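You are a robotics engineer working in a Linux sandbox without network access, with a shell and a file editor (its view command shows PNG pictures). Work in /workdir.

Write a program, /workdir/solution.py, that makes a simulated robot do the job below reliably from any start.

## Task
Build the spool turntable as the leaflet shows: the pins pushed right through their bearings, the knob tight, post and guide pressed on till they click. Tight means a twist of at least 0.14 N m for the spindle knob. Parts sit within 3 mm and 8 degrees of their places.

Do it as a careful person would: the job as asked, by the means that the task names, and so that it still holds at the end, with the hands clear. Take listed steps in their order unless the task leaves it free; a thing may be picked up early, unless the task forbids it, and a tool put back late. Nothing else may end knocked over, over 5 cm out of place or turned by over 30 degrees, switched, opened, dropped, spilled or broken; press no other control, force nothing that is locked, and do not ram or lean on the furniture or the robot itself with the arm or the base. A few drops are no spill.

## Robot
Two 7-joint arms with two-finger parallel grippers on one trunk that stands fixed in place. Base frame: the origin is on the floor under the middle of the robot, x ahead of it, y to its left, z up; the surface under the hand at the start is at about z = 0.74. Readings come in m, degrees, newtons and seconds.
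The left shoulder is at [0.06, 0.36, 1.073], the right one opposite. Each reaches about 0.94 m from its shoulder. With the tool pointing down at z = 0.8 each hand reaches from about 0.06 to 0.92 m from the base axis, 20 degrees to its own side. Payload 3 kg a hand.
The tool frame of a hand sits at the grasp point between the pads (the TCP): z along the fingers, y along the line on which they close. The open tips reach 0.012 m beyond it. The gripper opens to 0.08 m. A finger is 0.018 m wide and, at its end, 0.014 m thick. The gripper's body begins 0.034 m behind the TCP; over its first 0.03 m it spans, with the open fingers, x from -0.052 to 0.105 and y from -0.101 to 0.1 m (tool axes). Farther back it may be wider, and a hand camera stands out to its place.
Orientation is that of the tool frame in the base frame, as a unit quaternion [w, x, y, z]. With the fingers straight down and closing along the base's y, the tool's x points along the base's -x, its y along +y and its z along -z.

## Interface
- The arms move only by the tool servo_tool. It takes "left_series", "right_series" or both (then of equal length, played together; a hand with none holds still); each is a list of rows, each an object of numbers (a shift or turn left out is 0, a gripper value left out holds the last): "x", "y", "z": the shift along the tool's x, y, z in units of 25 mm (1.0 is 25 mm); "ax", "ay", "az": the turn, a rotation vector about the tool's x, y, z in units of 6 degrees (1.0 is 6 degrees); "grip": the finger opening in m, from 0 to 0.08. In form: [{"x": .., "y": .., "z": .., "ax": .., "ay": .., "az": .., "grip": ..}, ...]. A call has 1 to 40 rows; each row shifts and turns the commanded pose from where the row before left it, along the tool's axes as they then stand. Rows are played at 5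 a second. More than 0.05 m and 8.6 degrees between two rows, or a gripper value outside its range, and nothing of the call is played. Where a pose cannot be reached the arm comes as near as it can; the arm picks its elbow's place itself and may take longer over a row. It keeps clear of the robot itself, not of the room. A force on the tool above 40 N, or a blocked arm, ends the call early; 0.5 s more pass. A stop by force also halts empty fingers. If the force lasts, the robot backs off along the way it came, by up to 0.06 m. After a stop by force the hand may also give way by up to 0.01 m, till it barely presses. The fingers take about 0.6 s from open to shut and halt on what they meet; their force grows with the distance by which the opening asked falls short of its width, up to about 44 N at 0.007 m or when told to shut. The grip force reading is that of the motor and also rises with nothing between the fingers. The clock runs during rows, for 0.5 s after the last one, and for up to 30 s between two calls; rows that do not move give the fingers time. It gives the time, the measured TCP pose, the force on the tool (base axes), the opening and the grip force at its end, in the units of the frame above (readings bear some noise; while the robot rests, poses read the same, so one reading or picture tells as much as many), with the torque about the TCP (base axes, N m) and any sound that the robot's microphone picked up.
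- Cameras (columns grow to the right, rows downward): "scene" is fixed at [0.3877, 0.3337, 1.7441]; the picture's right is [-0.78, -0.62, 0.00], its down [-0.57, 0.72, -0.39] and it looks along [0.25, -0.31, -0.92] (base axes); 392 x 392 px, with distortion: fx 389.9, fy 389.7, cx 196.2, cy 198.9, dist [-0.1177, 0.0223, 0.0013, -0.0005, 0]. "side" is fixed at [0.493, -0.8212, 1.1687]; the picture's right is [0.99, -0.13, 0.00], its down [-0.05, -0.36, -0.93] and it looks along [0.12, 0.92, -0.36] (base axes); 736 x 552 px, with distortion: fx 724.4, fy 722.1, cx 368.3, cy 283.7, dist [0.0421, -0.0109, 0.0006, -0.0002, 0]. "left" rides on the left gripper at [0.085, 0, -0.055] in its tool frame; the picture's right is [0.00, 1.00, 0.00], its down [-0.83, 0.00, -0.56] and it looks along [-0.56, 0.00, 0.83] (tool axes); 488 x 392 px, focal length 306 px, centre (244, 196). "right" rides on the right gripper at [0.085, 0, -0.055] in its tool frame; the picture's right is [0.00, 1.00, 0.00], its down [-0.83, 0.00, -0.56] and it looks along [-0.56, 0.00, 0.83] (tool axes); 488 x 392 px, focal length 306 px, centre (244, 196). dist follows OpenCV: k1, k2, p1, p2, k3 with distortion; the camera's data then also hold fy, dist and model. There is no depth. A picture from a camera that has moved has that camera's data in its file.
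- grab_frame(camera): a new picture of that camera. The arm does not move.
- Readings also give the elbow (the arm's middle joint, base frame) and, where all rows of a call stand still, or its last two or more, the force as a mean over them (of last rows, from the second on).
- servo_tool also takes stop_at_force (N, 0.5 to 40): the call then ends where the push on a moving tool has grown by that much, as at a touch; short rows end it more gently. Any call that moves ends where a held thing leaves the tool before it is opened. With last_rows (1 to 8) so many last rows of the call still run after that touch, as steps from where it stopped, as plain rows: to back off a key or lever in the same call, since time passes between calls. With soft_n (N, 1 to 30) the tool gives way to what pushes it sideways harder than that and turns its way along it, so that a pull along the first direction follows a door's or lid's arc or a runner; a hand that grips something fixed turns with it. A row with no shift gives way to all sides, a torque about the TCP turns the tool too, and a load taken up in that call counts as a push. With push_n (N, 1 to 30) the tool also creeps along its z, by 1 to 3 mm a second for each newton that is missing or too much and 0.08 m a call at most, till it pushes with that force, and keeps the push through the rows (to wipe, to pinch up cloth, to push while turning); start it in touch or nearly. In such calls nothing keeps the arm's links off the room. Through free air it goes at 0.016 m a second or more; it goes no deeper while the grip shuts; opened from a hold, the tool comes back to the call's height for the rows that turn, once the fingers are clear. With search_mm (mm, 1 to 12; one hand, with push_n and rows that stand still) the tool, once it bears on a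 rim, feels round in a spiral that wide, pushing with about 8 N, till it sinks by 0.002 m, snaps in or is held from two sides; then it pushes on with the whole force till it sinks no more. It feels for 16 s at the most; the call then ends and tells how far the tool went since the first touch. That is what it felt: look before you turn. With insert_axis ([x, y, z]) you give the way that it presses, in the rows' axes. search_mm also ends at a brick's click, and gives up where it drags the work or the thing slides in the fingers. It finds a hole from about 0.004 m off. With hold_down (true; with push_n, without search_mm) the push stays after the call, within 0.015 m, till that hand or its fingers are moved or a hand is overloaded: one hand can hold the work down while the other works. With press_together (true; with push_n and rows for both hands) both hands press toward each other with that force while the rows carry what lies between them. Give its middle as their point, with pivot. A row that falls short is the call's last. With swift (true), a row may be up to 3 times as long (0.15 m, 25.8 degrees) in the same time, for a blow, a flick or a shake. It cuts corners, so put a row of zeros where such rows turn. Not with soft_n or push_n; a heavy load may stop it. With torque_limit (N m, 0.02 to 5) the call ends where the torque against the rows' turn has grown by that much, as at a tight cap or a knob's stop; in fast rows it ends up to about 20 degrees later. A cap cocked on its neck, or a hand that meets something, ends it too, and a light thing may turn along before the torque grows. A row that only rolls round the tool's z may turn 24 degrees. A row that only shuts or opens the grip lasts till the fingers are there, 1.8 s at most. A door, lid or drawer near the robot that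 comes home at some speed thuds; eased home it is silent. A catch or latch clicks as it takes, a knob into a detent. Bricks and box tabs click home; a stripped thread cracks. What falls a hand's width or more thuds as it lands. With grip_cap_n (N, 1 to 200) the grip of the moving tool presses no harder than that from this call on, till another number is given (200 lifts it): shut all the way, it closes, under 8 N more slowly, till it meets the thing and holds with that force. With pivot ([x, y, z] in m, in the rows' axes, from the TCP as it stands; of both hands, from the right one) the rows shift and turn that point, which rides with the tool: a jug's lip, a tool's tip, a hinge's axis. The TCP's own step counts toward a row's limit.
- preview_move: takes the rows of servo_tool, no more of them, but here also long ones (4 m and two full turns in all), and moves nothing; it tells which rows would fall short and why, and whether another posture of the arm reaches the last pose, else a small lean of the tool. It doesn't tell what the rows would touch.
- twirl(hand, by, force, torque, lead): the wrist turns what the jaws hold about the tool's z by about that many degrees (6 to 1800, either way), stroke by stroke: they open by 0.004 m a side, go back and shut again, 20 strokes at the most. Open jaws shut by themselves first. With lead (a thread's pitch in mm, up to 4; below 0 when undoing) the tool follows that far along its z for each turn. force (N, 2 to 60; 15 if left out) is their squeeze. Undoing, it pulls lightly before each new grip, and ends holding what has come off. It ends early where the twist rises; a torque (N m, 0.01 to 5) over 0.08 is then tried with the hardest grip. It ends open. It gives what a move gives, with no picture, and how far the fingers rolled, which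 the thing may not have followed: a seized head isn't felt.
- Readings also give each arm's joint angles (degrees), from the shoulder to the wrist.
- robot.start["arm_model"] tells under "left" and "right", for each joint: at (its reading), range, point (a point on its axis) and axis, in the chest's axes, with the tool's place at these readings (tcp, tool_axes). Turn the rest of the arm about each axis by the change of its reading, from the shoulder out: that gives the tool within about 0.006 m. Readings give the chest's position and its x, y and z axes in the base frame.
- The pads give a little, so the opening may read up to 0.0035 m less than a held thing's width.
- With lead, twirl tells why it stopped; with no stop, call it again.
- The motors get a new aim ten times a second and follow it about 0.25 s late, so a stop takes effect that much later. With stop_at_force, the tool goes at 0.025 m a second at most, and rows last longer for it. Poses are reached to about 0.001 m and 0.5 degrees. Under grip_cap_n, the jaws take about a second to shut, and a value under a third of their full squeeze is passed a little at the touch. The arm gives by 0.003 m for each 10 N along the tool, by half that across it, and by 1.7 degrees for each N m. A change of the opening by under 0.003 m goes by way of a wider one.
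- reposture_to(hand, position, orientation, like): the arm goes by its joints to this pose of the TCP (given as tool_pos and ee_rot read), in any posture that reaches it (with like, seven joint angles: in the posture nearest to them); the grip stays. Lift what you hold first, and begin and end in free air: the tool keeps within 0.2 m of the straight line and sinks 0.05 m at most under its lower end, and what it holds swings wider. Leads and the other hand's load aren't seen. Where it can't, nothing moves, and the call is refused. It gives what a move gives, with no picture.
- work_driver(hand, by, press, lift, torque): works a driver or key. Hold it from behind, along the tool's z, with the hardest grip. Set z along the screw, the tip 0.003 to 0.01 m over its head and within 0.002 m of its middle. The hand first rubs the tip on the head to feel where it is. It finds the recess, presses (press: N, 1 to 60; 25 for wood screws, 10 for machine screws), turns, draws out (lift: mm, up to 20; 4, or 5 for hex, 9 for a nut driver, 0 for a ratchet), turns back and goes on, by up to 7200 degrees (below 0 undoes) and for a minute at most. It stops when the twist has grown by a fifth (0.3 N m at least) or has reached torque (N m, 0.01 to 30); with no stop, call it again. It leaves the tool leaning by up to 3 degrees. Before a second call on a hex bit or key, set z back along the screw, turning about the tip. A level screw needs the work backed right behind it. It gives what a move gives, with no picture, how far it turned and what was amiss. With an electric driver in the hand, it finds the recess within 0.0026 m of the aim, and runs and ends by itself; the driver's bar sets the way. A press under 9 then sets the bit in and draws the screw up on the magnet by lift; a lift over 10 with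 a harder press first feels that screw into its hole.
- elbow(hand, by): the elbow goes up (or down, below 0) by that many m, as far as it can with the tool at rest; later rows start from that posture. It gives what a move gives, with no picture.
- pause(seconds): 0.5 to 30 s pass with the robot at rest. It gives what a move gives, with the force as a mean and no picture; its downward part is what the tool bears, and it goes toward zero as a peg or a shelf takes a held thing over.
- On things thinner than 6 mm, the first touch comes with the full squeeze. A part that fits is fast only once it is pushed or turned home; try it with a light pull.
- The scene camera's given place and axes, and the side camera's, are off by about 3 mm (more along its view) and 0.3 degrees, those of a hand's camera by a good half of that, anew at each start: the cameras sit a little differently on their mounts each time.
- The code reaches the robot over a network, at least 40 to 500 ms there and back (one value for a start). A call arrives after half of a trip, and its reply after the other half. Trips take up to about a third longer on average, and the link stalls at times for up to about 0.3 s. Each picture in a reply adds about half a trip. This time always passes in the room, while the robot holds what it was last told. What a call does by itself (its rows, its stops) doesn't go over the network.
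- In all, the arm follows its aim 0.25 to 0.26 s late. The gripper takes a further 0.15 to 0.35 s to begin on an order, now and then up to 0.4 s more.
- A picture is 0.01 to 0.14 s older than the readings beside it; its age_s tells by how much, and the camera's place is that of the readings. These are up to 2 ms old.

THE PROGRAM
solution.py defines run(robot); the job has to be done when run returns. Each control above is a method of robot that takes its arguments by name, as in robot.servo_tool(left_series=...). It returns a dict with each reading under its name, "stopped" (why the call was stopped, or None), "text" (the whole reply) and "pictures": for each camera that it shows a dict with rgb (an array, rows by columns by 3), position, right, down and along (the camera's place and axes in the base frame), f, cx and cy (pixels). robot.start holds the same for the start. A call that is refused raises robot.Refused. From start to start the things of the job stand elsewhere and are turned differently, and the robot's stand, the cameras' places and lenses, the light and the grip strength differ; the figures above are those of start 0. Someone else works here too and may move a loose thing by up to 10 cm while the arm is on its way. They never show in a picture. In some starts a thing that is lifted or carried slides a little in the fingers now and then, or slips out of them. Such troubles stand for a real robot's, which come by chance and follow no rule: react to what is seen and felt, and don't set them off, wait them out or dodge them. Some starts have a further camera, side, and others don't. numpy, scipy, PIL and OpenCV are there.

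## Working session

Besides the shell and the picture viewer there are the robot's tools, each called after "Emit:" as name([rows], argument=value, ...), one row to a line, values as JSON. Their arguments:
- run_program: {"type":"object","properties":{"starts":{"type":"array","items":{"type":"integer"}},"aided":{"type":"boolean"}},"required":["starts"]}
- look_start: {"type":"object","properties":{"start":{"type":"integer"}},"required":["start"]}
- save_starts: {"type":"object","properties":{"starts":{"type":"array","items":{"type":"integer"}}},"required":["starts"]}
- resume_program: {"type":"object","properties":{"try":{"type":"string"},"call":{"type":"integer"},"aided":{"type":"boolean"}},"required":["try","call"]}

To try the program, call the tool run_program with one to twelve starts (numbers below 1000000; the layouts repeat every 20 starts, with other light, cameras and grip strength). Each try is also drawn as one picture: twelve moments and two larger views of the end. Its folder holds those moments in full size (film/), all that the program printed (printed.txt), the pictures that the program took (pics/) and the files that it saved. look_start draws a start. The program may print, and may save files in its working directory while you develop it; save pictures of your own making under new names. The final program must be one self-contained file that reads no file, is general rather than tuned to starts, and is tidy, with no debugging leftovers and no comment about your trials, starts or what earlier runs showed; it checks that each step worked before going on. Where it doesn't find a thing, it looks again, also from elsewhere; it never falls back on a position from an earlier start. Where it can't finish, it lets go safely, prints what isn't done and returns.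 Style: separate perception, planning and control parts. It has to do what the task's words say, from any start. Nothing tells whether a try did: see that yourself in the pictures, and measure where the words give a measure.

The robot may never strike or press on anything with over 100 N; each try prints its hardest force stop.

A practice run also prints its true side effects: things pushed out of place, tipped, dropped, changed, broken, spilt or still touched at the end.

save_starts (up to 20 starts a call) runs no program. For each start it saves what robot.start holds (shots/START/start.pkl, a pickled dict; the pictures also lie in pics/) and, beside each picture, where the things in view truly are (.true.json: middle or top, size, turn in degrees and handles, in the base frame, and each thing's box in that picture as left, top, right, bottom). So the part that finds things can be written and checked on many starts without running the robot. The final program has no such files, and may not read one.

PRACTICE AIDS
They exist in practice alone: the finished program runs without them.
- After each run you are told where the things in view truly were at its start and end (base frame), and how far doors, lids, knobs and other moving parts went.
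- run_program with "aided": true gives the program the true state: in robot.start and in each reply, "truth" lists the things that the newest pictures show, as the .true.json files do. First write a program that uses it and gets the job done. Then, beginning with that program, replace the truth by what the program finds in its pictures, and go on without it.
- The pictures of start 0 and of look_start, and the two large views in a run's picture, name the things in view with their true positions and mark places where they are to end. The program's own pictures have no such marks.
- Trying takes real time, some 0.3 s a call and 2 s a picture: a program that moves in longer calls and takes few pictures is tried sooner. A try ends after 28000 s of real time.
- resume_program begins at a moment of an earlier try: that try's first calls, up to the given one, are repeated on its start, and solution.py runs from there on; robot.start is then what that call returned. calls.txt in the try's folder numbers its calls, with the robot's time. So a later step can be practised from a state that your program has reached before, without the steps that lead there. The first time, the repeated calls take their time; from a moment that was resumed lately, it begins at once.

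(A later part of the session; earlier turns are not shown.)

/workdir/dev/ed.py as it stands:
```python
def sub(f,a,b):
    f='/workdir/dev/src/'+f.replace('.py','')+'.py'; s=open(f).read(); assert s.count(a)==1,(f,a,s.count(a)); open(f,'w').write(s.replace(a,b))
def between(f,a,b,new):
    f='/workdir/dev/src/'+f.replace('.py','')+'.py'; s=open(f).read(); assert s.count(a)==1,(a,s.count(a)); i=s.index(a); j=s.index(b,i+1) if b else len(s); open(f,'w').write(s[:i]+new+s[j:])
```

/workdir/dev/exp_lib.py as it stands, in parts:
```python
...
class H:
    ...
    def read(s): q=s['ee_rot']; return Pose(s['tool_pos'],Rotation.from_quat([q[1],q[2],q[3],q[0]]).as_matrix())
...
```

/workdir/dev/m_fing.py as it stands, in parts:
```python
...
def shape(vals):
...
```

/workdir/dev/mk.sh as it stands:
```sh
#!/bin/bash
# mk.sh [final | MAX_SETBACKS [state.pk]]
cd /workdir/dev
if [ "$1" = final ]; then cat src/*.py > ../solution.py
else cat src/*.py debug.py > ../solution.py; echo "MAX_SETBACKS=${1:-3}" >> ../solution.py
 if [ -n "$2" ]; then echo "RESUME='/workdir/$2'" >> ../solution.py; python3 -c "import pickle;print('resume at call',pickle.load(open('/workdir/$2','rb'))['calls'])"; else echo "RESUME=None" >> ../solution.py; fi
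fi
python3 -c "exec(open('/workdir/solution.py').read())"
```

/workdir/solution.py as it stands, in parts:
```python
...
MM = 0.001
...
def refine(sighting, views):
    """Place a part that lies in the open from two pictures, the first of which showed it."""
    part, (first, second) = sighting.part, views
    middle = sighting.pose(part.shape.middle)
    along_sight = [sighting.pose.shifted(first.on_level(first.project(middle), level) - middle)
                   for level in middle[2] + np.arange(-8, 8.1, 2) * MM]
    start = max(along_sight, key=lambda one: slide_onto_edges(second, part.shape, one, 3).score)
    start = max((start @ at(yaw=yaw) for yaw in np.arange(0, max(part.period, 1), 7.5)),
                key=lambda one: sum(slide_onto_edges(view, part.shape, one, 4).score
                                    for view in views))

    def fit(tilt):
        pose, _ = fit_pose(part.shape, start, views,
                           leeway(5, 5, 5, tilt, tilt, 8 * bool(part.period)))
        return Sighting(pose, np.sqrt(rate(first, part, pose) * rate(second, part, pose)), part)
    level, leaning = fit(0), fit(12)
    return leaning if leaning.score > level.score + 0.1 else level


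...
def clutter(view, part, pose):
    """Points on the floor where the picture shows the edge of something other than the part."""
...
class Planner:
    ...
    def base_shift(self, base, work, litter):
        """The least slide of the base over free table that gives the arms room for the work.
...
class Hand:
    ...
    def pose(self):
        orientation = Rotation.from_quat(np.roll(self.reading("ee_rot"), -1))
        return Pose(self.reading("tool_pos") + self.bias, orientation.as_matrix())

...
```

```bash
cd /workdir; sed -n 1,290p dev/src/g_job.py
```

```text
# ======================================================================================
# The job
# ======================================================================================

class Bench:
    """Takes the hands and their cameras round the table and keeps track of what is on it."""

    def __init__(self, robot):
        self.hands = [Hand(robot, name) for name in ("right", "left")]
        self.planner = Planner()
        self.leads, self.reserved, self.rounds, self.troubled = {}, [], 0, False
        self.table_heights, self.snags = [], []
        self.work, self.base, self.done = BASE, None, []

    def travel(self, hand, goal, opening=None):
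        """Take a hand to a pose over the top of everything, with the other one out of the way."""
        for other in self.hands:
            if other is not hand:
                self.park(other)
        hand.move(*self.planner.route(hand.arm, hand.aim, goal, hand.travel_height),
                  opening=opening)

    def park(self, hand):
        if hand.pose.gap(hand.arm.rest)[0] > 0.02:
            hand.move(*self.planner.route(hand.arm, hand.aim, hand.arm.rest, hand.travel_height))

    def rise(self, hand):
        if hand.aim.p[2] < hand.travel_height - 5 * MM:
            hand.move(Pose((*hand.aim.p[:2], hand.travel_height), hand.aim.R), stride=0.012)

    def look_from(self, hand, pose):
        self.rise(hand)
        pose = pose.shifted(max(hand.travel_height - pose.p[2], 0) * Z)
        self.travel(hand, self.planner.eased(hand.arm, pose), None if hand.load else WIDE_OPEN)
        return hand.look()

    def nearer_hand(self, *points):
        return min(self.hands, key=lambda hand: sum(
            np.linalg.norm((point - hand.arm.shoulder)[:2]) ** 6 for point in points))

    def get_bearings(self):
        """Find the leaflet, the true places of the cameras and the base."""
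        hand = self.hands[0]
        self.planner.leaflet = find_leaflet(
            [self.look_from(hand, pointing_down((0.44, y, TABLE + 0.29), lean=-10))
             for y in (-0.08, 0.04, 0.16)], TABLE)
        pictures = self.look_round()
        for hand, views in pictures.items():
            hand.mount, _ = find_mount(views)
            hand.cast = np.median([colour_cast(view) for view in views], axis=0)
            for view in views:
                view.recalibrate(hand.mount, hand.cast)
        self.take_stock(pictures)
        self.reserved = self.leads[BEARING.name][:1]
        self.locate_base()

    def look_round(self):
        self.rounds += 1
        return {hand: [self.look_from(hand, pose)
                       for pose in survey_poses(hand.arm.side, self.rounds - 1)]
                for hand in self.hands if not hand.load}

    def fallen_forms(self, part):
        """How else the part may lie, once something has gone wrong."""
        return [FALLEN[part]] if self.troubled and part in FALLEN else []

    def take_stock(self, pictures):
        """List for the base and each kind of part still needed where it may be."""
        needed = [step.part for step in STEPS[len(self.done):]]
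        kinds = [self.work, *{FAR_ROLLER if part is ROLLER else part for part in needed},
                 *self.fallen_forms(needed[0])]
        found = {part: distinct([sighting for views in pictures.values() for view in views
                                 for sighting in self.spot(view, part)]) for part in kinds}
        sure = [(part.shape, found[part][0].pose) for part in kinds
                if part.colour != GREY and found[part] and found[part][0].score > 0.45]
        self.leads = {part.name: [] for part in kinds}
        for part in kinds:
            self.leads[part.name] += [
                sighting.pose for sighting in found[part] if part.colour != GREY
                or not any(lies_on(sighting.pose.p, *body) for body in sure)][:6]

    def spot(self, view, part, near=None):
        """What looks like a loose part of this kind in a picture, best first."""
        leaflet = self.planner.leaflet
        spoken_for = [(self.base @ step.seat, 20 * MM) for step in self.done
                      if step.part.name == part.name]
        if part.name == ROLLER.name:
            spoken_for += [(pose, 12 * MM) for pose in self.reserved]

        def wanted(point):
            def distance(other):
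                return np.linalg.norm((point - other)[:2])
            return ((near is None or distance(near) < 40 * MM)
                    and min(distance(hand.arm.shoulder) for hand in self.hands) < 0.9
                    and not (leaflet and leaflet.hides(point, view.camera.p))
                    and all(distance(pose.p) > radius for pose, radius in spoken_for))
        return [found for found in detect(view, part, TABLE + 3 * MM, wanted) if found.score > 0.25]

    def search(self, part):
        """Places where the part may be, likeliest first, with a new look round as they run out."""
        for again in range(5):
            if again:
                self.troubled = True
                self.take_stock(self.look_round())
            for _ in range(14):
                if self.leads[part.name]:
                    yield self.leads[part.name].pop(0)

    def free_site(self, hand):
        """Look for a place on the table at which to turn a part."""
        views = [self.look_from(hand, pose) for pose in survey_poses(hand.arm.side, 0)]
        unusable = unusable_ground(views, self.litter(views, TABLE), self.base)
        return self.planner.free_site(hand.arm, unusable, self.obstacles())

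    def litter(self, views, floor, known=()):
        """Points on the floor where something other than the known bodies was seen or felt."""
        return np.vstack(self.snags + [clutter(view, floor, known) for view in views])

    def locate_base(self):
        for lead in itertools.chain([self.base] if self.base else [], self.search(self.work)):
            free = [hand for hand in self.hands if not hand.load or hand.load.part is not PLATTER]
            hand = max(free, key=lambda hand: hand.pose.gap(hand.arm.rest)[0])
            view = self.look_from(hand, viewpoint(lead.p, 0.33, lean=15))
            found = self.spot(view, self.work)
            if found and found[0].score > 0.35:
                self.base = found[0].pose
                return
        raise Impasse("the base is nowhere to be seen")

    def track_base(self, views):
        """Refit the base to new pictures. Tells whether it is still about where it was."""
        table = np.median(self.table_heights or self.base.p[2])
        found = follow(self.work.shape, Pose((*self.base.p[:2], table), self.base.R), views)
        moved, turned = found.pose.gap(self.base)
        if found.score < (0.35 if moved < 2 * MM and turned < 1.5 else 0.5):
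            return False
        self.base = found.pose
        free, _ = fit_pose(self.work.shape, self.base, views, leeway(3, 3, 3, 0, 0, 2), (2, 1.5, 1.5))
        self.table_heights.append(free.p[2])
        return True

    def note(self, part, poses):
        """Put places where a part was just seen at the head of its list."""
        self.leads[part.name] = poses + [lead for lead in self.leads[part.name]
                                         if all(lead.gap(pose)[0] > 20 * MM for pose in poses)]

    def obstacles(self):
        """Points on the tall things that the hand's body has to stay above."""
        points = [self.base(self.work.shape.points)]
        if any(step.part is POST for step in STEPS[len(self.done) + 1:]):
            points += [Pose((*lead.p[:2], TABLE + 7.5 * MM))(POST.shape.points)
                       for lead in self.leads[POST.name][:1]]
        return np.vstack(points)

    def add(self, step):
        """Note that a part is in place: it belongs to the base from now on."""
        solids = placed(step.part.outline.solids, step.seat)
        self.work = replace(self.work, shape=Shape(self.work.shape.solids + solids))
        if step.part is PLATTER:
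            self.work = replace(self.work, colour=TEAL)
        self.done.append(step)
        self.troubled = False


class Job:
    """Builds the turntable step by step."""

    ATTEMPTS = 10

    def __init__(self, robot):
        self.bench = Bench(robot)
        self.planner = self.bench.planner
        self.fitters = {ROLLER.name: self.lay_on, PIN.name: self.slide_in,
                        PLATTER.name: self.lay_on, BEARING.name: self.press_in,
                        COLLAR.name: self.lay_on, KNOB.name: self.screw_on,
                        POST.name: self.click_on, GUIDE.name: self.click_on}
        self.menders = {PIN.name: self.pinch_home, BEARING.name: self.press_home,
                        KNOB.name: self.tighten}
        self.mends_left = 0

    def run(self):
        try:
            self.bench.get_bearings()
            for step in STEPS[len(self.bench.done):]:
                self.install(step)
        except (Setback, Impasse) as trouble:
            print(f"Stopped: {trouble}.")
        self.withdraw()
        left = [step.name for step in STEPS[len(self.bench.done):]]
        print(f"Not done: {', '.join(left)}." if left else "The turntable is built.")

    def install(self, step):
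        """Fit one part. If it was let go at its seat but is not right, mend that first."""
        bench, name, hand = self.bench, step.part.name, None
        self.mends_left = 0
        for attempt in range(self.ATTEMPTS):
            try:
                if attempt:
                    self.regroup()
                if self.mends_left:
                    self.mends_left -= 1
                    bench.note(step.part, [bench.base @ step.seat])
                    if name in self.menders:
                        self.menders[name](hand, bench.base @ step.seat)
                else:
                    hand = hand if hand and hand.load else self.fetch(step)
                    self.fitters[name](hand, step, self.bring(hand, step))
                self.confirm(hand, step)
                bench.add(step)
                return
            except Setback as setback:
                print(f"{step.name}: {setback}.")
        raise Impasse(f"{step.name} failed {self.ATTEMPTS} times")

    def regroup(self):
        """Get the hands clear after a setback. A grip that has failed twice is given up."""
        bench = self.bench
        bench.troubled = True
        for hand in bench.hands:
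            if hand.load:
                hand.play([{}] * 3)
                hand.load.failures += 1
            if hand.has_lost_load:
                bench.note(hand.load.part, [Pose((*hand.pose.p[:2], TABLE))])
                hand.load = None
            bench.rise(hand)
            if hand.load and hand.load.failures >= 2:
                self.put_back(hand)
        bench.locate_base()

    def lower(self, hand, pose):
        """Take the load down to a pose on the table. Tells whether it got there."""
        self.bench.rise(hand)
        self.check_load(hand, hand.look())
        goal = pose @ hand.load.grip.inv()
        self.bench.travel(hand, goal.raised(40))
        if not hand.probe(goal.raised(16), stride=3 * MM):
            hand.settle(goal.raised(16))
            hand.probe(goal.raised(-8))
        return hand.pose.gap(goal)[0] < 6 * MM

    def set_down(self, hand, pose):
        if not self.lower(hand, pose):
            self.bench.snags += [pose.p + at(x, y).p
                                 for x, y in itertools.product(range(-20, 21, 5), repeat=2)]
            raise Setback(f"there is no room to put the {hand.load.part.name} down")
        hand.release()
        self.bench.rise(hand)

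    def put_back(self, hand):
        load = hand.load
        self.lower(hand, load.origin)
        hand.release()
        self.bench.note(load.part, [load.origin])

    def withdraw(self):
        """Put down what is still held and take the hands off the work."""
        for hand in self.bench.hands:
            try:
                if hand.load:
                    self.put_back(hand)
                self.bench.rise(hand)
                self.bench.park(hand)
            except Setback as setback:
                print(f"The {hand.name} hand could not withdraw: {setback}.")

    # Taking a part

    def fetch(self, step):
        """Find the part for a step and take it. Gives the hand that holds it."""
        bench, part = self.bench, step.part
        for lead in bench.search(part):
            hand = bench.nearer_hand(lead.p, bench.base.p)
            self.make_room(hand, step)
            sighting, views = self.size_up(hand, part, lead)
            if not sighting:
                continue
            form, pose = sighting.part, sighting.pose
            goal, frame = step, bench.base
            if form is not part:
                goal, frame = replace(step, part=form, seat=LYING_PLACE), bench.free_site(hand)
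            easiest_seat = functools.partial(self.planner.best_seat, hand.arm, goal, frame)
            litter = bench.litter(views, pose.p[2], [(form.shape, pose)])
            self.take(hand, form, pose, self.planner.best_grasp(
                hand.arm, form, pose, bench.obstacles(), litter, lambda grip: easiest_seat(grip)[1]))
            bench.leads[part.name].append(bench.leads[part.name].pop(0))
            if form is part:
                return hand
```

```bash
cd /workdir; sed -n 291,600p dev/src/g_job.py; cat dev/debug.py; cat dev/x_drop.py
```

```text
            self.set_down(hand, frame @ easiest_seat(hand.load.grip)[0])
            self.stand_up(hand, form, frame)
        raise Impasse(f"no {part.name} is to be seen")

    def size_up(self, hand, part, lead):
        """Look from two sides for a part near a lead. Gives a sighting, if any, and the views."""
        bench = self.bench
        forms = [part, *bench.fallen_forms(part)]
        distance = 0.15 + 0.7 * np.ptp(part.shape.points, axis=0).max()
        yaw = wrap(lead.yaw, 180) if part is ROLLER else 0

        def look(point, side):
            return bench.look_from(hand, viewpoint(point, distance, yaw)
                                   @ at(y=80 * side * hand.arm.side))
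        views = [look(lead(part.shape.middle), 1)]
        found = [sighting for form in forms for sighting in bench.spot(views[0], form)]
        if not found:
            return None, views
        rough = max(found, key=lambda sighting: sighting.score - 5 * sighting.pose.gap(lead)[0])
        middle = rough.pose(rough.part.shape.middle)
        if rough.pose.gap(lead)[0] > 30 * MM:
            views = [look(middle, 1)]
        views.append(look(middle, -1))
        placings = [refine(sighting, pair) for form in forms for pair in (views, views[::-1])
                    for sighting in bench.spot(pair[0], form, middle)[:2]]
        placings = [one for one in placings if one.score > 0.36 and one.pose.p[2] > TABLE - 5 * MM]
        if not placings:
            return None, views
        bench.note(part, [other.pose for other in distinct(found) if other.score > 0.3])
        sighting = best(placings)
        if sighting.part is FALLEN[POST] and sighting.pose.inv()(lead.p)[0] < 0:
            # Its ends look alike: the foot is taken to be the one nearer to where it came down.
            sighting.pose = sighting.pose @ at(yaw=180)
        bench.note(part, [sighting.pose])
        return sighting, views

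    def take(self, hand, part, pose, grasp):
        self.bench.travel(hand, grasp.raised(30), (part.width + 12) * MM)
        now, support = fit_pose(part.shape, pose, [hand.look()], leeway(1, 1, 0, 0, 0, 0))
        if support < 0.35:
            raise Setback(f"the {part.name} is no longer where it was seen")
        grasp = grasp.shifted(now.p - pose.p)
        overlap = (now(part.shape.points)[:, 2].max() - grasp.p[2] + TIP) / MM
        if (not self.reach_down(hand, grasp, min(overlap - 2.5, 6))
                or abs(hand.grasp(part.width) - part.width) > 2):
            self.bench.snags += [grasp(at(x, side * (part.width / 2 + 8)).p)
                                 for x in np.linspace(-9, 9, 25) for side in (-1, 1)]
            hand.set_opening((part.width + 12) * MM)
            raise Setback(f"the jaws did not get hold of the {part.name}")
        # The pads centre the part and set it square to themselves.
        tool = Pose(hand.pose.p, swing(grasp.y, grasp.y * (1, 1, 0)) @ grasp.R)
        grip = tool.inv() @ now.righted(part.shape.middle, now.z - now.z @ tool.y * tool.y)
        hand.load = Load(part, Pose(grip.p * (1, 0, 1), grip.R), now)

    @staticmethod
    def reach_down(hand, grasp, slack=4.0):
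        """Lower the open jaws round a part. Tells whether they got within slack (mm) of there."""
        if hand.probe(grasp.raised(14), stride=4 * MM):
            return False
        hand.settle(grasp.raised(14))
        touched = hand.probe(grasp, stride=2 * MM)
        short = hand.pose.p[2] - grasp.p[2]
        if touched:
            hand.move(hand.aim.raised(0.5))
        return short < slack * MM

    def stand_up(self, hand, part, site):
        """Take a part that lies at a free site with the hand aslant, and turn it upright."""
        lying = site @ LYING_PLACE
        self.bench.note(part, [lying @ at(x=10)])
        self.take(hand, part, lying, lying @ pointing_down(at(-2, 0, 14).p, lean=-30))

        def headroom(lean):
            held = pointing_down(np.zeros(3), lean=lean) @ hand.load.grip
            return -held(part.shape.points)[:, 2].min()
        lean = 60 if headroom(60) > 25 * MM else 53
        self.set_down(hand, site @ pointing_down(headroom(lean) * Z, lean=lean) @ hand.load.grip)
        self.bench.note(part, [site @ at(x=-9, yaw=90)])

    def lay_down_post(self, hand):
        """Lay down the post, which is held foot up, so that it is stood up the other way."""
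        site = self.bench.free_site(hand)
        self.set_down(hand, site)
        self.bench.note(POST, [site])
        self.take(hand, POST, site, site @ pointing_down(at(9, 0, 34.5).p, lean=60))
        self.set_down(hand, site @ LYING_PLACE @ TOPPLED_POST)
        self.bench.note(POST, [site @ LYING_PLACE @ at(x=-15)])

    def make_room(self, hand, step):
        """Slide the base by its spindle if a step is awkward to reach where it stands."""
        bench = self.bench
        if not self.planner.base_shift(bench.base, [(hand.arm, step)], np.zeros((0, 3))).any():
            return
        mover = bench.nearer_hand(bench.base.p)
        view = bench.look_from(mover, viewpoint(bench.base.p, 0.36, lean=25))
        if not bench.track_base([view]):
            bench.locate_base()
            raise Setback("the base had been moved")
        work = [(hand.arm, step)] + [(other.arm, later) for other in bench.hands
                                     for later in STEPS if later.part is PLATTER]
        shift = self.planner.base_shift(bench.base, work, clutter(view, bench.work, bench.base))
        grasp = self.planner.best_grasp(mover.arm, BASE, bench.base, np.zeros((0, 3)),
                                        np.zeros((0, 3)), lambda grip: 0)
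        bench.travel(mover, grasp.raised(20), 0.045)
        if not bench.track_base([mover.look()]) or mover.probe(grasp, stride=2 * MM):
            raise Setback("the spindle is not where it was seen")
        mover.grasp(BASE.width)
        mover.probe(mover.aim.shifted(shift), force=6, stride=4 * MM)
        bench.base = bench.base.shifted((mover.pose.p - grasp.p) * (1, 1, 0))
        mover.release()
        bench.locate_base()

    # Putting it in

    def bring(self, hand, step):
        """Carry the load to just short of its seat, by sight. Gives the seat's pose."""
        bench, load = self.bench, hand.load
        bench.rise(hand)
        for _ in range(3):
            seat, _ = self.planner.best_seat(hand.arm, step, bench.base, load.grip)

            def ready():
                return bench.base @ seat @ at(*step.lead) @ load.grip.inv()
            middle = ready().p if step.part in (POST, GUIDE) else bench.base.p
            overview = bench.look_from(hand, Pose(middle, ready().R))
            self.check_load(hand, overview)
            if bench.track_base([overview]):
                bench.travel(hand, ready().raised(12))
                if hand.probe(ready(), stride=3 * MM) and hand.pose.p[2] > ready().p[2]:
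                    raise Setback("the hand met something on the way down")
                near = hand.look()
                self.check_load(hand, near)
                if bench.track_base([overview, near]):
                    hand.settle(ready())
                    return bench.base @ seat
            bench.locate_base()
        raise Setback("the base does not show where it should")

    def check_load(self, hand, view):
        load = hand.load
        if hand.has_lost_load:
            raise Setback(f"the {load.part.name} is no longer in the hand")
        load.grip = fit_held(view, load.part, load.grip).pose
        view.held = [(load.part.shape, view.tool @ load.grip)]

    def sink(self, hand, step, seat):
        """Lower the load till it, or the fingertips, rest about where they should."""
        goal = seat @ hand.load.grip.inv()
        goal = goal.shifted(max(self.bench.base.p[2] + step.ledge * MM + TIP - goal.p[2], 0) * Z)
        if not hand.probe(goal.raised(-3.5)):
            raise Setback("nothing bears the part at its place")
        if hand.pose.p[2] > goal.p[2] + step.slack * MM:
            hand.bear_down(6, [{}] * 4, search_mm=3)
        if hand.pose.p[2] > goal.p[2] + step.slack * MM:
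            raise Setback("the part does not go down")

    def let_go(self, hand):
        hand.release()
        self.mends_left = 2

    def lay_on(self, hand, step, seat):
        self.sink(hand, step, seat)
        hand.move(hand.aim.raised(0.7))
        self.let_go(hand)

    def press_in(self, hand, step, seat):
        self.lay_on(hand, step, seat)
        self.press_home(hand, seat)

    def press_home(self, hand, seat):
        """Push the bearing into its pocket with the fingertips."""
        pose = self.hover(hand, seat, (0, 0, 14), range(0, 360, 15), 13)
        hand.probe(pose, force=8)

    def hover(self, hand, frame, point, yaws, opening):
        """Take the empty hand to just over a point (mm), turned the easiest of these ways."""
        pose = min((frame @ pointing_down(np.array(point) * MM, yaw) for yaw in yaws),
                   key=lambda pose: self.planner.cost(hand.arm, pose))
        if self.planner.clearance(pose) < 5 * MM:
            raise Setback("there is no room for the hand")
        self.bench.rise(hand)
        self.bench.travel(hand, pose.raised(22), opening * MM)
        return pose

    def slide_in(self, hand, step, seat):
        """Start the pin in its hole, then push it through while bearing on the light base."""
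        bench, goal = self.bench, seat.raised(0.2 + 0.8 * hand.load.failures) @ hand.load.grip.inv()

        def slide(millimetres):
            hand.bear_down(3, [{}] * 2 + rows_along(
                goal, [goal.shifted(millimetres * MM * seat.x)], 1.5 * MM))
        for short in (25, 22):
            hand.move(goal.shifted(-short * MM * seat.x))
        hand.probe(goal.shifted(-16 * MM * seat.x))
        if hand.probe(hand.aim.raised(-4)):
            slide(16)
            hand.probe(hand.aim.shifted(((goal.p - hand.pose.p) @ seat.x + 2 * MM) * seat.x))
            view = hand.look()
            self.check_load(hand, view)
            seen = bench.track_base([view])
            short = ((bench.base @ step.seat).p - view.tool(hand.load.grip.p)) @ seat.x / MM
            if seen and short < 7:
                self.let_go(hand)
                if short > 1:
                    self.pinch_home(hand, bench.base @ step.seat)
                return
            slide(min(short - 17, -1))
        hand.move(hand.aim.shifted(-10 * MM * seat.x), stride=2 * MM)
        raise Setback("the pin did not go through")

    def pinch_home(self, hand, seat):
        """Squeeze the pin's head and the far side of its fork together."""
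        if not self.reach_down(hand, self.hover(hand, seat, (8, 0, 18.5), (90, -90), 52)):
            raise Setback("the jaws do not get round the fork")
        span = hand.grasp(PIN_LENGTH)
        hand.release()
        if span > PIN_LENGTH + 1.2:
            raise Setback("the pin is not right through")

    def click_on(self, hand, step, seat):
        hand.clicked = False
        self.sink(hand, step, seat)
        for force in (12, 22):
            hand.probe(hand.aim.raised(-16), force=force, stride=2 * MM)
            if hand.clicked:
                self.let_go(hand)
                return
        if step.part is POST and (hand.pose @ hand.load.grip).p[2] < seat.p[2] + 3 * MM:
            self.lay_down_post(hand)
        raise Setback("there was no click")

    def screw_on(self, hand, step, seat):
        self.sink(hand, step, seat.raised(8.3))
        self.wind(hand)
        self.let_go(hand)
        self.tighten(hand, seat)

    @staticmethod
    def wind(hand):
        """Turn the knob as far as the wrist goes. Tells whether it has come to bear."""
        rows = [{"az": 3.75}] * int((hand.arm.twist(hand.pose) + Arm.TWIST + 10) / 22.5)
        return "torque" in hand.bear_down(8, [{}] * 2 + rows + [{}] * 2, torque_limit=0.09)

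    def tighten(self, hand, seat):
        """Turn the knob down stroke by stroke, bearing on it so that the base stays put."""
        height, snug = seat(KNOB.grip_point[2] * MM * Z)[2], False
        if hand.pose.p[2] > height + 20 * MM and not self.reach_down(hand, self.hover(
                hand, seat, KNOB.grip_point, range(0, 360, 15), KNOB.width + 12)):
            raise Setback("the jaws do not get round the knob")
        for _ in range(18):
            axis = hand.pose.p
            hand.roll(-45 * int((Arm.TWIST + 10 - hand.arm.twist(hand.pose)) / 45))
            hand.move(pointing_down((*axis[:2], height), hand.pose.yaw))
            hand.set_opening(0)
            if abs(hand.width / MM - KNOB.width) > 3:
                hand.release()
                raise Setback("the knob is not on the spindle")
            tight = snug and "torque" in hand.bear_down(20, [{}] * 5 + [{"az": 0.25}] * 30,
                                                        torque_limit=KNOB_TORQUE)
            snug = tight or self.wind(hand)
            hand.release()
            if tight:
                self.bench.locate_base()
                return
        raise Setback("the knob does not get tight")

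    def confirm(self, hand, step):
        """Look whether the part sits in its place, if need be from several sides."""
        bench, part, yaw = self.bench, step.part, hand.aim.yaw
        for aside in (0, 50, -50):
            seat = bench.base @ step.seat
            view = bench.look_from(hand, pointing_down(
                seat.p if part in (POST, GUIDE) else bench.base.p, yaw) @ at(y=aside))
            view.held = [(part.shape, seat)]
            if not bench.track_base([view]):
                bench.locate_base()
                continue
            view.held = [(bench.work.shape, bench.base)]
            if shows_at(view, part, bench.base @ step.seat, np.where(step.lead, 3, 0.3)):
                return
        raise Setback("the part does not show in its place")


def run(robot):
    Job(robot).run()


# ---- DEV ONLY ----
import pickle,sys,time,traceback
np.set_printoptions(suppress=True,linewidth=200,precision=1)
_S=dict(n=0,calls=0,log=None,truth=None,t=0,job=None)
def log(*a):
    _S['log']=_S['log'] or open('log.txt','w'); print(f"{_S['calls']}",*a,file=_S['log'],flush=True)
def fp(P): return f"{P.p/MM}|{P.yaw:.0f}"
def _caller():
    f=sys._getframe(2); ns=[]
    while f and len(ns)<3:
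        if f.f_code.co_name not in('w','<listcomp>','<dictcomp>','<genexpr>','look_from'): ns.append(f.f_code.co_name)
        f=f.f_back
    return ns
def _wrap(owner,name,after=None,before=None):
    g=globals(); old=getattr(owner,name) if owner else g[name]
    def w(*a,**k):
        c=_caller()
        if before: before(c,*a,**k)
        r=old(*a,**k)
        if after: after(c,r,*a,**k)
        return r
    setattr(owner,name,w) if owner else g.__setitem__(name,w)
class _Robot:
    def __init__(s,r): s.r=r; s.start=r.start; s.Refused=r.Refused
    def __getattr__(s,n):
        def f(**k):
            _S['calls']+=1; r=getattr(s.r,n)(**k)
            if n=='grab_frame': _S['pic']=r['pictures'][k['camera']]; _S['truth']=r.get('truth')
            return r
        return f
def _pr(P): return None if P is None else (P.p,P.R)
def _look(c,v,h):
    _S['n']+=1; b=_S['job'].bench; f=f"{_S['calls']:03d}_{c[0]}"; v.tag=f
    cv2.imwrite(f+'.png',v.rgb[:,:,::-1])
    pickle.dump(dict(pic={k:x for k,x in _S['pic'].items() if k!='rgb'},mount=_pr(h.mount),cast=h.cast,w=h.width,truth=_S['truth'],hand=h.name,base=_pr(b.base),done=len(b.done),load=h.load and (h.load.part.name,_pr(h.load.grip))),open(f+'.pkl','wb'))
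_wrap(Hand,'look',_look)
def _play(c,r,h,rows,**k):
    x=[l[:200] for l in h.reply['text'].split('\n') if not l.startswith(('left_','right_','chest','time_s','left joints','right joints','stops so far')) and 'as much as was asked' not in l]
    log(' ','.' if not(k or x) else '>',h.name[0],'<'.join(c[:2]),len(rows),k or '','STOP' if r else '',fp(h.pose),'F',np.array(h.reading('wrist_force')),'Tz',h.reading('torque')[2],'w',round(h.width/MM,1),round(h.reading('grasp_force')),'t',round(h.reply['time_s']),x or '')
_wrap(Hand,'play',_play)
_wrap(Hand,'settle',lambda c,r,h,g:log('  settle err',(h.pose.p-g.p)/MM))
_wrap(Bench,'spot',lambda c,r,b,v,p,*a:c[0]!='take_stock' and log('  spot',p.name,v.tag,[f'{fp(s.pose)} {s.score:.2f}' for s in r[:5]]))
_wrap(Bench,'take_stock',lambda c,r,b,*a:[log('  leads',k,*[(P.p[:2]/MM).round() for P in v]) for k,v in b.leads.items()])
_wrap(None,'refine',lambda c,r,*a:log('  refine',r.part.name,fp(r.pose),round(r.score,2),'FALLEN'*(r.part in FALLEN.values()),round(angle_between(r.pose.z,Z)) or ''))
_wrap(None,'find_mount',lambda c,r,*a:log('  mount',(r[0].p-NOMINAL_MOUNT.p)/MM,round(r[1],2)))
_wrap(None,'find_leaflet',lambda c,r,*a:log('  leaflet',r and (r.origin/MM,r.normal*100,r.ends/MM)))
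_wrap(None,'fit_held',lambda c,r,v,p,g:log('  held',p.name,r.pose.p/MM,'d',(r.pose.p-g.p)/MM,np.degrees(rotvec(r.pose.R@g.R.T)),round(r.score,2)))
_wrap(None,'fit_pose',lambda c,r,s,P,*a,**k:c[0] in('take','shows_at') and log('  '+c[0],fp(r[0]),'d',(r[0].p-P.p)/MM,round(wrap(r[0].yaw-P.yaw),1),round(r[1],2)))
_wrap(None,'follow',lambda c,r,s,P,*a:log('  follow',fp(r.pose),'d',(r.pose.p-P.p)/MM,round(wrap(r.pose.yaw-P.yaw),1),round(r.score,2)))
def _state(c,j,step):
    b=j.bench; log('STEP',step.name); lf=b.planner.leaflet
    pickle.dump(dict(calls=_S['calls'],hands=[(_pr(h.mount),h.cast,h.bias,_pr(h.aim)) for h in b.hands],leaflet=lf and lf.__dict__,base=_pr(b.base),th=b.table_heights,done=len(b.done),leads={k:[_pr(P) for P in v] for k,v in b.leads.items()}),open(f'state{len(b.done)}.pk','wb'))
_wrap(Job,'install',before=_state)
_print=print
def _setback(s,*a): Exception.__init__(s,*a); log('SETBACK',*a); _S['setbacks']=_S.get('setbacks',0)+1; assert _S['setbacks']<=MAX_SETBACKS,'dev: too many setbacks'
Setback.__init__=_setback
def _restore(b):
    s=pickle.load(open(RESUME,'rb')); _S['calls']=s['calls']
    for h,(m,c,bi,a) in zip(b.hands,s['hands']): h.mount,h.cast,h.bias,h.aim=Pose(*m),c,bi,Pose(*a)
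    if s['leaflet']: b.planner.leaflet=Leaflet.__new__(Leaflet); b.planner.leaflet.__dict__=s['leaflet']
    b.base=Pose(*s['base']); b.leads={k:[Pose(*P) for P in v] for k,v in s['leads'].items()}; b.rounds=1; b.table_heights=s.get('th',[.74])
    for st in STEPS[:s['done']]: b.add(st)
def run(robot):
    if RESUME: Bench.get_bearings=_restore
    _S['job']=j=Job(_Robot(robot))
    try: j.run()
    except AssertionError: print('dev stop')
    except Exception: log(traceback.format_exc()); print(traceback.format_exc()[-400:])
    log('END done',len(j.bench.done))
STEPS[:]=[STEPS[i] for i in KEEP+[i for i in range(12) if i not in KEEP]]
_inst=Job.install
def _i2(j,step):
    if len(j.bench.done)>=len(KEEP): STEPS[:]=STEPS[:len(KEEP)]; raise Impasse('dev end')
    _inst(j,step)
Job.install=_i2
_bring=Job.bring; _dropped=set(); _rng=np.random.default_rng()
def _b2(j,h,step):
    if step.name not in _dropped:
        _dropped.add(step.name); top=h.aim.raised(70)
        h.move(top,stride=.012)
        if step.part is ROLLER: h.move(top@Pose(R=turn(X,_rng.choice([-1,1])*_rng.uniform(5,18))))
        if step.part is POST: h.move(top@Pose(R=turn(Y,_rng.uniform(3,12))))
        if step.part is GUIDE: h.move(top@Pose(R=turn(Y,50)))
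        h.play([{'grip':h.width+5*MM}]); h.play([{'grip':0}]); h.move(top); log('DROPPED')
        raise Setback('dev drop')
    return _bring(j,h,step)
Job.bring=_b2
_wrap(Planner,'free_site',lambda c,r,*a:log('  site',fp(r)))
```

```bash
cd /workdir; grep -n "clutter" dev/src_027/*.py dev/src/*.py; grep -n -A10 "^def clutter" dev/src_027/d_find.py; cat dev/t_pair.py; cat dev/lf.sh dev/lq.sh dev/ev.sh
```

```text
dev/src_027/d_find.py:147:def clutter(view, part, pose):
dev/src_027/g_job.py:267:            np.vstack(bench.snags + [clutter(view, part, sighting.pose) for view in views]),
dev/src_027/g_job.py:306:        shift = self.planner.base_shift(bench.base, work, clutter(view, bench.work, bench.base))
dev/src/d_find.py:157:def clutter(view, floor, known=()):
dev/src/g_job.py:119:        return np.vstack(self.snags + [clutter(view, floor, known) for view in views])
dev/src/g_job.py:391:        shift = self.planner.base_shift(bench.base, work, clutter(view, bench.work, bench.base))
147:def clutter(view, part, pose):
148-    """Points on the floor where the picture shows the edge of something other than the part."""
149-    light = np.log(cv2.medianBlur(view.rgb, 5).mean(2, dtype=np.float32) + 10)
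150-    light = cv2.GaussianBlur(light, (0, 0), 1)
151-    slope = np.hypot(cv2.Sobel(light, -1, 1, 0), cv2.Sobel(light, -1, 0, 1)) / 8
152-    pixels = np.argwhere(slope[::2, ::2] > 0.05)[:, ::-1] * 2
153-    pixels = pixels[~view.covered(pixels, part.shape, pose, 2.5 * MM)
154-                    & ~view.covered(pixels, view.fingers, view.tool, 3 * MM)]
155-    return view.on_level(pixels, pose.p[2] + 4 * MM)
156-
157-
exec(open('dev/off.py').read())
import re
kinds=sys.argv[1:]; R={}
for lf in sorted(glob.glob('runs/027_start4*/log.txt')):
    d=lf[5:-8]; looks=sorted(int(f.split('/')[-1].split('_')[0]) for f in glob.glob(f'runs/{d}/*_look.pkl'))
    for l in open(lf):
        m=re.match(r'(\d+) +refine ([a-z ]+) \[',l)
        if not m or KEY[m[2]] not in kinds or (d=='022_start15' and int(m[1])>150): continue
        i=looks.index(int(m[1])); vs=[lv(f'{d}/{n:03d}_') for n in looks[i-1:i+1]]; k=KEY[m[2]]; part=PARTS[k]
        aim=np.array(re.search(r'\[(.*?)\]',l)[1].split(),float)*MM
        if k not in vs[1].T or k not in vs[0].T: continue
        T=min(vs[1].T[k],key=lambda P:np.linalg.norm(P.p-aim))
        if np.linalg.norm((T.p-aim)[:2])>.02 or min(P.gap(T)[0] for P in vs[0].T[k])>.002: continue
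        t=time.time()
        F=[s for s in detect(vs[0],part,TABLE+3*MM,lambda p:np.linalg.norm((p-T.p)[:2])<.04) if s.score>.25]
        s=refine(F[0],vs) if F else Sighting(Pose(),0)
        e=(s.pose.p-T.p)/MM; ok=s.score>.36 and np.linalg.norm(e)<3.5
        R.setdefault(k,[]).append([ok,*e,s.score,wrap(s.pose.yaw-T.yaw,part.period or 1e-3),time.time()-t])
        if s.pose.z[2]<.99999: print('  tilted',vs[1].tag,k,angle_between(s.pose.z,Z))
        if not ok: print('  bad',vs[1].tag,k,len(F),F and round(F[0].score,2),e.round(1),round(s.score,2))
for k,r in R.items():
    r=np.array(r); g=r[r[:,0]>0]; print(k,len(g),'/',len(r),'mean',g[:,1:4].mean(0),'sd',g[:,1:4].std(0),'score',np.percentile(g[:,4],(0,10,50)),'yaw sd',g[:,5].std().round(1),'t',r[:,6].mean().round(1))
#!/bin/bash
dev/lq.sh "$@" | grep "STEP\|DROP\|SETB\|refine\|site\|STOP\|grasp.* [0-9][0-9] $\|take \[" | sed -E 's/ F \[[^]]*\]//; s/ f3.0//; s/ [>.] [lr] / /' | awk '{k=($2=="refine")?$1 $2 $NF:$2} k!=p||$2=="SETBACK"{print} {p=k}' | awk '!($2=="refine" && $0~/ 0\.[0-2][0-9]? /)' | cut -c1-90
#!/bin/bash
dev/lg.sh "$@" | grep -v "move<travel\|move<park\|move<rise\|move<settle\| spot " | cut -c1-${W:-150}
#!/bin/bash
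# ev.sh RUNNUMBER : setbacks, slides, force stops per start
for d in runs/$1_*; do echo "== ${d#runs/} $(grep END $d/log.txt)"; awk '/STEP/{s=$3" "$4} /SETBACK/{print "  "s": "substr($0,1,100)} /passed its limit/{print "  FORCE "substr($0,1,60)} /search_mm/{print "  "s": "$1" search"} /leads upright/{if(n++)print "  "s": "$1" resurvey"} / held /{ if(match($0,/ d \[[^]]*\]/)){split(substr($0,RSTART+4,RLENGTH-5),a," "); if(a[3]>1||a[3]<-1) print "  "s": "$1" slid "substr($0,RSTART)}}' $d/log.txt; done
```

```bash
cd /workdir; python3 - <<'E'
exec(open('dev/ed.py').read())
sub('d_find',"""    return leaning if leaning.score > level.score + 0.1 else level
""","""    lift = np.ptp(part.shape.points, axis=0).max() * np.hypot(*leaning.pose.z[:2])
    return leaning if lift > 2.5 * MM and leaning.score > level.score + 0.1 else level
""")
sub('g_job',"""        shift = self.planner.base_shift(bench.base, work, clutter(view, bench.work, bench.base))
""","""        litter = clutter(view, bench.base.p[2], [(bench.work.shape, bench.base)])
        shift = self.planner.base_shift(bench.base, work, litter)
""")
E
dev/mk.sh 8; echo "KEEP=[0,10,11]" >> solution.py; cat dev/x_drop.py >> solution.py; python3 -m pyflakes solution.py 2>&1 | head; python3 -c "exec(open('/workdir/solution.py').read())"
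```

```text
python3.13: No module named pyflakes
```

Emit:
run_program(starts=[48,42], aided=true)

```text
start 48: the program ran to its end; ended at 1030 s after 496 calls; force stops 1, the hardest at 40 N; side effects: none; picture: runs/032_start48/film.png
truly, at the start (base frame, m): turntable base middle [0.458, 0.105, 0.772], turned 92.0 degrees; ball bearing middle [0.614, 0.486, 0.757], turned -1.0 degrees; axle pin middle [0.524, 0.488, 0.753], turned 179.0 degrees; ball bearing middle [0.613, 0.431, 0.757], turned -1.0 degrees; axle pin middle [0.523, 0.433, 0.753], turned 179.0 degrees; ball bearing middle [0.611, 0.376, 0.757], turned -1.0 degrees; axle pin middle [0.521, 0.378, 0.753], turned 179.0 degrees; spool platter middle [0.548, -0.135, 0.756], turned -90.0 degrees; ball bearing middle [0.564, 0.337, 0.749], turned -91.0 degrees; spool collar middle [0.571, -0.287, 0.753], turned 25.0 degrees; spindle knob middle [0.544, -0.385, 0.746], turned -173.0 degrees; guide post middle [0.611, 0.291, 0.777], turned -91.0 degrees; filament guide middle [0.428, 0.286, 0.756], turned -146.0 degrees; bearing tray middle [0.553, 0.387, 0.748], turned -91.0 degrees; platter tray middle [0.548, -0.18, 0.746], turned -90.0 degrees
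truly, at the end (base frame, m): turntable base middle [0.458, 0.106, 0.772], turned 92.0 degrees; ball bearing middle [0.615, 0.483, 0.757], turned -2.0 degrees; axle pin middle [0.524, 0.487, 0.753], turned 179.0 degrees; ball bearing middle [0.613, 0.428, 0.757], turned -2.0 degrees; axle pin middle [0.523, 0.432, 0.753], turned 178.0 degrees; ball bearing middle [0.413, 0.1, 0.761], turned -118.0 degrees; axle pin middle [0.521, 0.377, 0.753], turned 179.0 degrees; spool platter middle [0.548, -0.135, 0.756], turned -90.0 degrees; ball bearing middle [0.558, 0.337, 0.749], turned -86.0 degrees; spool collar middle [0.571, -0.287, 0.753], turned 25.0 degrees; spindle knob middle [0.544, -0.385, 0.746], turned -173.0 degrees; guide post middle [0.455, 0.198, 0.78], turned 20.0 degrees; filament guide middle [0.455, 0.198, 0.815], turned 92.0 degrees; printed pulley middle [0.448, -0.58, 0.753], turned -90.0 degrees; printed cube middle [0.448, -0.67, 0.757], turned -82.0 degrees; cable clip packet middle [0.548, -0.575, 0.753], turned -86.0 degrees
bearing 1 in its fork: dev drop.
bearing 1 in its fork: stopped in row 18 (left hand): the force on the tool passed its limit at 40 N (the readings are from after the stop); the commanded pose is now the measured one.
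post clicked into its socket: dev drop.
post clicked into its socket: the post is no longer where it was seen.
post clicked into its socket: there was no click.
post clicked into its socket: the post is no longer where it was seen.
guide clicked onto the post: dev drop.
Stopped: dev end.
The turntable is built.

start 42: the program ran to its end; ended at 998 s after 379 calls; force stops 0; side effects: none; picture: runs/032_start42/film.png
truly, at the start (base frame, m): turntable base middle [0.6, 0.124, 0.772], turned -92.0 degrees; ball bearing middle [0.655, 0.501, 0.757], turned -6.0 degrees; axle pin middle [0.565, 0.51, 0.753], turned 174.0 degrees; ball bearing middle [0.649, 0.446, 0.757], turned -6.0 degrees; axle pin middle [0.56, 0.456, 0.753], turned 174.0 degrees; ball bearing middle [0.643, 0.392, 0.757], turned -6.0 degrees; axle pin middle [0.554, 0.401, 0.753], turned 174.0 degrees; spool platter middle [0.618, -0.118, 0.756], turned -87.0 degrees; ball bearing middle [0.583, 0.339, 0.749], turned 84.0 degrees; spool collar middle [0.586, -0.404, 0.747], turned -50.0 degrees; spindle knob middle [0.459, -0.063, 0.746], turned -69.0 degrees; guide post middle [0.636, 0.307, 0.777], turned -96.0 degrees; filament guide middle [0.492, 0.181, 0.756], turned -132.0 degrees; platter tray middle [0.62, -0.163, 0.746], turned -87.0 degrees; bearing tray middle [0.586, 0.408, 0.748], turned -96.0 degrees
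truly, at the end (base frame, m): turntable base middle [0.601, 0.124, 0.772], turned -92.0 degrees; ball bearing middle [0.655, 0.499, 0.757], turned -6.0 degrees; axle pin middle [0.566, 0.508, 0.753], turned 173.0 degrees; ball bearing middle [0.649, 0.444, 0.757], turned -5.0 degrees; axle pin middle [0.56, 0.454, 0.753], turned 174.0 degrees; ball bearing middle [0.645, 0.127, 0.761], turned -123.0 degrees; axle pin middle [0.554, 0.4, 0.753], turned 174.0 degrees; spool platter middle [0.618, -0.118, 0.756], turned -87.0 degrees; ball bearing middle [0.583, 0.337, 0.749], turned 84.0 degrees; spool collar middle [0.586, -0.404, 0.747], turned -50.0 degrees; spindle knob middle [0.459, -0.063, 0.746], turned -69.0 degrees; guide post middle [0.663, 0.308, 0.754], turned 19.0 degrees; filament guide middle [0.492, 0.181, 0.756], turned -132.0 degrees; bearing tray middle [0.586, 0.406, 0.748], turned -96.0 degrees; turntable leaflet middle [0.929, 0.175, 0.873], turned -75.0 degrees; printed pulley middle [0.498, -0.58, 0.753], turned -90.0 degrees
bearing 1 in its fork: dev drop.
post clicked into its socket: dev drop.
post clicked into its socket: the jaws did not get hold of the post.
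post clicked into its socket: the jaws did not get hold of the post.
post clicked into its socket: the jaws did not get hold of the post.
post clicked into its socket: the jaws did not get hold of the post.
post clicked into its socket: the jaws did not get hold of the post.
post clicked into its socket: the jaws did not get hold of the post.
dev stop
```

```bash
cd /workdir; dev/lf.sh 032_start48 0 500 | head -120
```

```text
26 STEP bearing 1 in its fork
30 refine fork bearing [609.7 375.8 746.]|-3 0.52 
32 take [608.8 376.1 747.5]|-1 d [-0.4 0.2 -0.] -0.0 0.69
39 set_opening<grasp 1 [609.6 376.1 768.3]|-1 w 6.8 40 
44 DROPPED
44 SETBACK dev drop
51 refine fork bearing [611.1 428.2 746.2]|-0 0.5 
51 refine fork bearing [609.6 405.2 746.3]|0 0.84 FALLEN 
59 site [815. 480.6 740.]|-120
61 take [610.6 405.6 746.3]|0 d [0.9 0.4 -0.] 0.0 0.71
66 set_opening<grasp 1 [610.2 405.9 758.6]|-90 w 20.7 40 
72 probe<lower 21 STOP [749.9 368.6 753.3]|-45 w 20.7 40 
77 take [748.9 367.5 740.]|-120 d [-1.1 -0.6 0.] 0.0 0.48
80 probe<reach_down 7 STOP [750.3 369.5 755.]|-120 w 34.1 0 
84 set_opening<grasp 1 [750.4 369.5 755.]|-120 w 20.7 40 
92 probe<lower 20 STOP [814.8 479.9 757.3]|-120 w 20.7 40 
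99 refine fork bearing [816.8 489.8 740.8]|150 0.51 
99 refine fork bearing [817.7 489.8 739.5]|145 0.41 
101 take [816.9 489.4 740.8]|150 d [0.2 -0.5 -0.] -0.0 0.53
106 set_opening<grasp 1 [817.5 489.1 762.7]|-30 w 6.7 40 
114 probe<sink 18 STOP [412.2 98.8 781.8]|-118 w 6.7 40 ['stopped in row 18 (left hand): t
114 SETBACK stopped in row 18 (left hand): the force on the tool passed its limit at 40 N 
126 probe<sink 18 STOP [412.3 98.9 781.7]|-118 w 6.7 40 
132 STEP post clicked into its socket
136 refine post [608.6 288.2 745.8]|0 0.68 
136 refine post [608.6 288.2 745.8]|0 0.67 
138 take [609.1 288.4 745.8]|0 d [0.5 0.2 0.] 0.0 0.79
143 set_opening<grasp 1 [609.1 287.4 789.2]|15 w 14.0 40 
148 DROPPED
148 SETBACK dev drop
155 refine post [630. 299.4 740.7]|-24 0.33 FALLEN 11
155 refine post [632.6 300.1 748.1]|159 0.57 FALLEN 13
163 site [815. 480.6 740.]|-120
165 take [631.9 299.4 748.1]|159 d [-0.6 -0.7 -0.] 0.0 0.1
165 SETBACK the post is no longer where it was seen
174 refine post [600.2 333.2 746.1]|149 0.54 FALLEN 
174 refine post [600.3 333.1 746.1]|-31 0.55 FALLEN 
182 site [815. 480.6 740.]|-120
184 take [601. 333.2 746.1]|-31 d [0.7 0.1 0.] 0.0 0.83
189 set_opening<grasp 1 [601.6 332.5 758.8]|-32 w 13.6 39 
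195 probe<lower 21 STOP [749.6 367.3 752.4]|-120 w 13.6 40 
200 take [750.2 368.3 740.]|-120 d [0.2 0.3 -0.] 0.0 0.76
203 probe<reach_down 8 STOP [751.5 369.8 755.2]|-120 w 26.6 0 
206 set_opening<grasp 1 [751.7 370.2 755.2]|-120 w 13.5 40 
212 probe<lower 20 STOP [815.3 481.8 773.7]|-120 w 13.5 40 
219 refine post [817.2 487.8 740.2]|0 0.42 
219 refine post [817.2 487.8 740.2]|0 0.4 
221 take [818. 487.8 740.2]|0 d [0.8 0. -0.] 0.0 0.67
228 set_opening<grasp 1 [817.6 487.9 783.6]|-15 w 14.3 40 
236 probe<sink 18 STOP [453.1 197.5 791.]|-28 w 14.3 40 
238 probe<click_on 9 f12 STOP [453.2 197.5 790.9]|-28 w 14.3 41 
250 site [659.4 595. 740.]|-30
257 probe<lower 20 STOP [658.2 595.6 783.]|-45 w 14.3 40 
262 take [658.4 594.5 740.]|-30 d [-0.9 -0.5 -0.] 0.0 0.85
269 set_opening<grasp 1 [662.8 590. 779.9]|-30 w 13.8 40 
277 probe<lower 20 STOP [764.3 534.9 754.6]|-30 w 13.8 40 
280 SETBACK there was no click
286 refine post [771.2 530.3 739.9]|150 0.57 FALLEN 
294 site [815. 480.6 740.]|-120
296 take [772.5 530.2 739.9]|150 d [1.3 -0.1 0.] 0.0 0.84
303 set_opening<grasp 1 [773. 530.9 753.2]|-30 w 13.7 40 
311 probe<lower 20 STOP [750. 368.4 752.5]|60 w 13.7 40 
316 take [749.2 368.5 740.]|-120 d [-0.8 0.4 0.] -0.0 0.21
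316 SETBACK the post is no longer where it was seen
323 refine post [745.3 369.1 740.]|60 0.57 FALLEN 
331 site [705. 560.6 740.]|-60
333 take [746.3 369.5 740.]|-120 d [1. 0.4 0.] -0.0 0.82
340 set_opening<grasp 1 [746. 369.7 754.]|-120 w 13.6 40 
348 probe<lower 20 STOP [770.3 448.4 753.8]|-60 w 13.6 40 
353 take [769.9 449. 740.]|-60 d [-0.1 0.9 -0.] -0.0 0.77
360 set_opening<grasp 1 [768.5 450.6 755.]|-60 w 13.7 40 
368 probe<lower 20 STOP [705.3 560.8 773.1]|-60 w 13.7 40 
375 refine post [700.9 567. 740.]|0 0.49 
377 take [701.6 567.3 740.]|0 d [0.7 0.3 -0.] 0.0 0.71
382 set_opening<grasp 1 [701.3 566.7 784.5]|-15 w 13.8 40 
390 probe<sink 18 STOP [453.2 197.4 793.]|-27 w 13.7 39 ['heard: snap']
392 probe<click_on 9 f12 STOP [453.1 197.5 792.7]|-27 w 13.7 40 
397 STEP guide clicked onto the post
401 refine guide [426.5 286.1 740.5]|-147 0.59 
403 take [427. 286.6 740.5]|-147 d [0.5 0.5 0.] -0.0 0.8
410 set_opening<grasp 1 [426.8 287.1 770.2]|-57 w 8.2 40 
415 DROPPED
415 SETBACK dev drop
424 refine guide [508. 228. 740.3]|92 0.39 FALLEN 
432 site [815. 480.6 740.]|-120
434 take [508.8 228.7 740.3]|92 d [0.7 0.6 -0.] -0.0 0.37
439 set_opening<grasp 1 [508.9 228.5 759.4]|-88 w 17.6 40 
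447 probe<lower 20 STOP [749.7 367.6 759.6]|60 w 17.6 40 
452 take [749.2 368.2 740.]|-120 d [-0.8 0.1 0.] -0.0 0.53
455 probe<reach_down 8 STOP [750.6 370.4 755.2]|-120 w 29.6 0 
458 set_opening<grasp 1 [750.8 370.8 755.2]|-120 w 18.2 40 
466 probe<lower 20 STOP [815.7 482. 755.7]|-120 w 17.8 40 
473 refine guide [816.2 484.9 740.7]|147 0.67 
475 take [816.5 484.2 740.7]|147 d [0.3 -0.7 -0.] 0.0 0.79
480 set_opening<grasp 1 [816.8 485.5 770.2]|57 w 7.8 40 
488 probe<sink 18 STOP [454. 197. 829.2]|2 w 7.8 40 ['heard: snap']
490 probe<click_on 9 f12 STOP [454.1 197. 829.2]|2 w 7.8 40 
```

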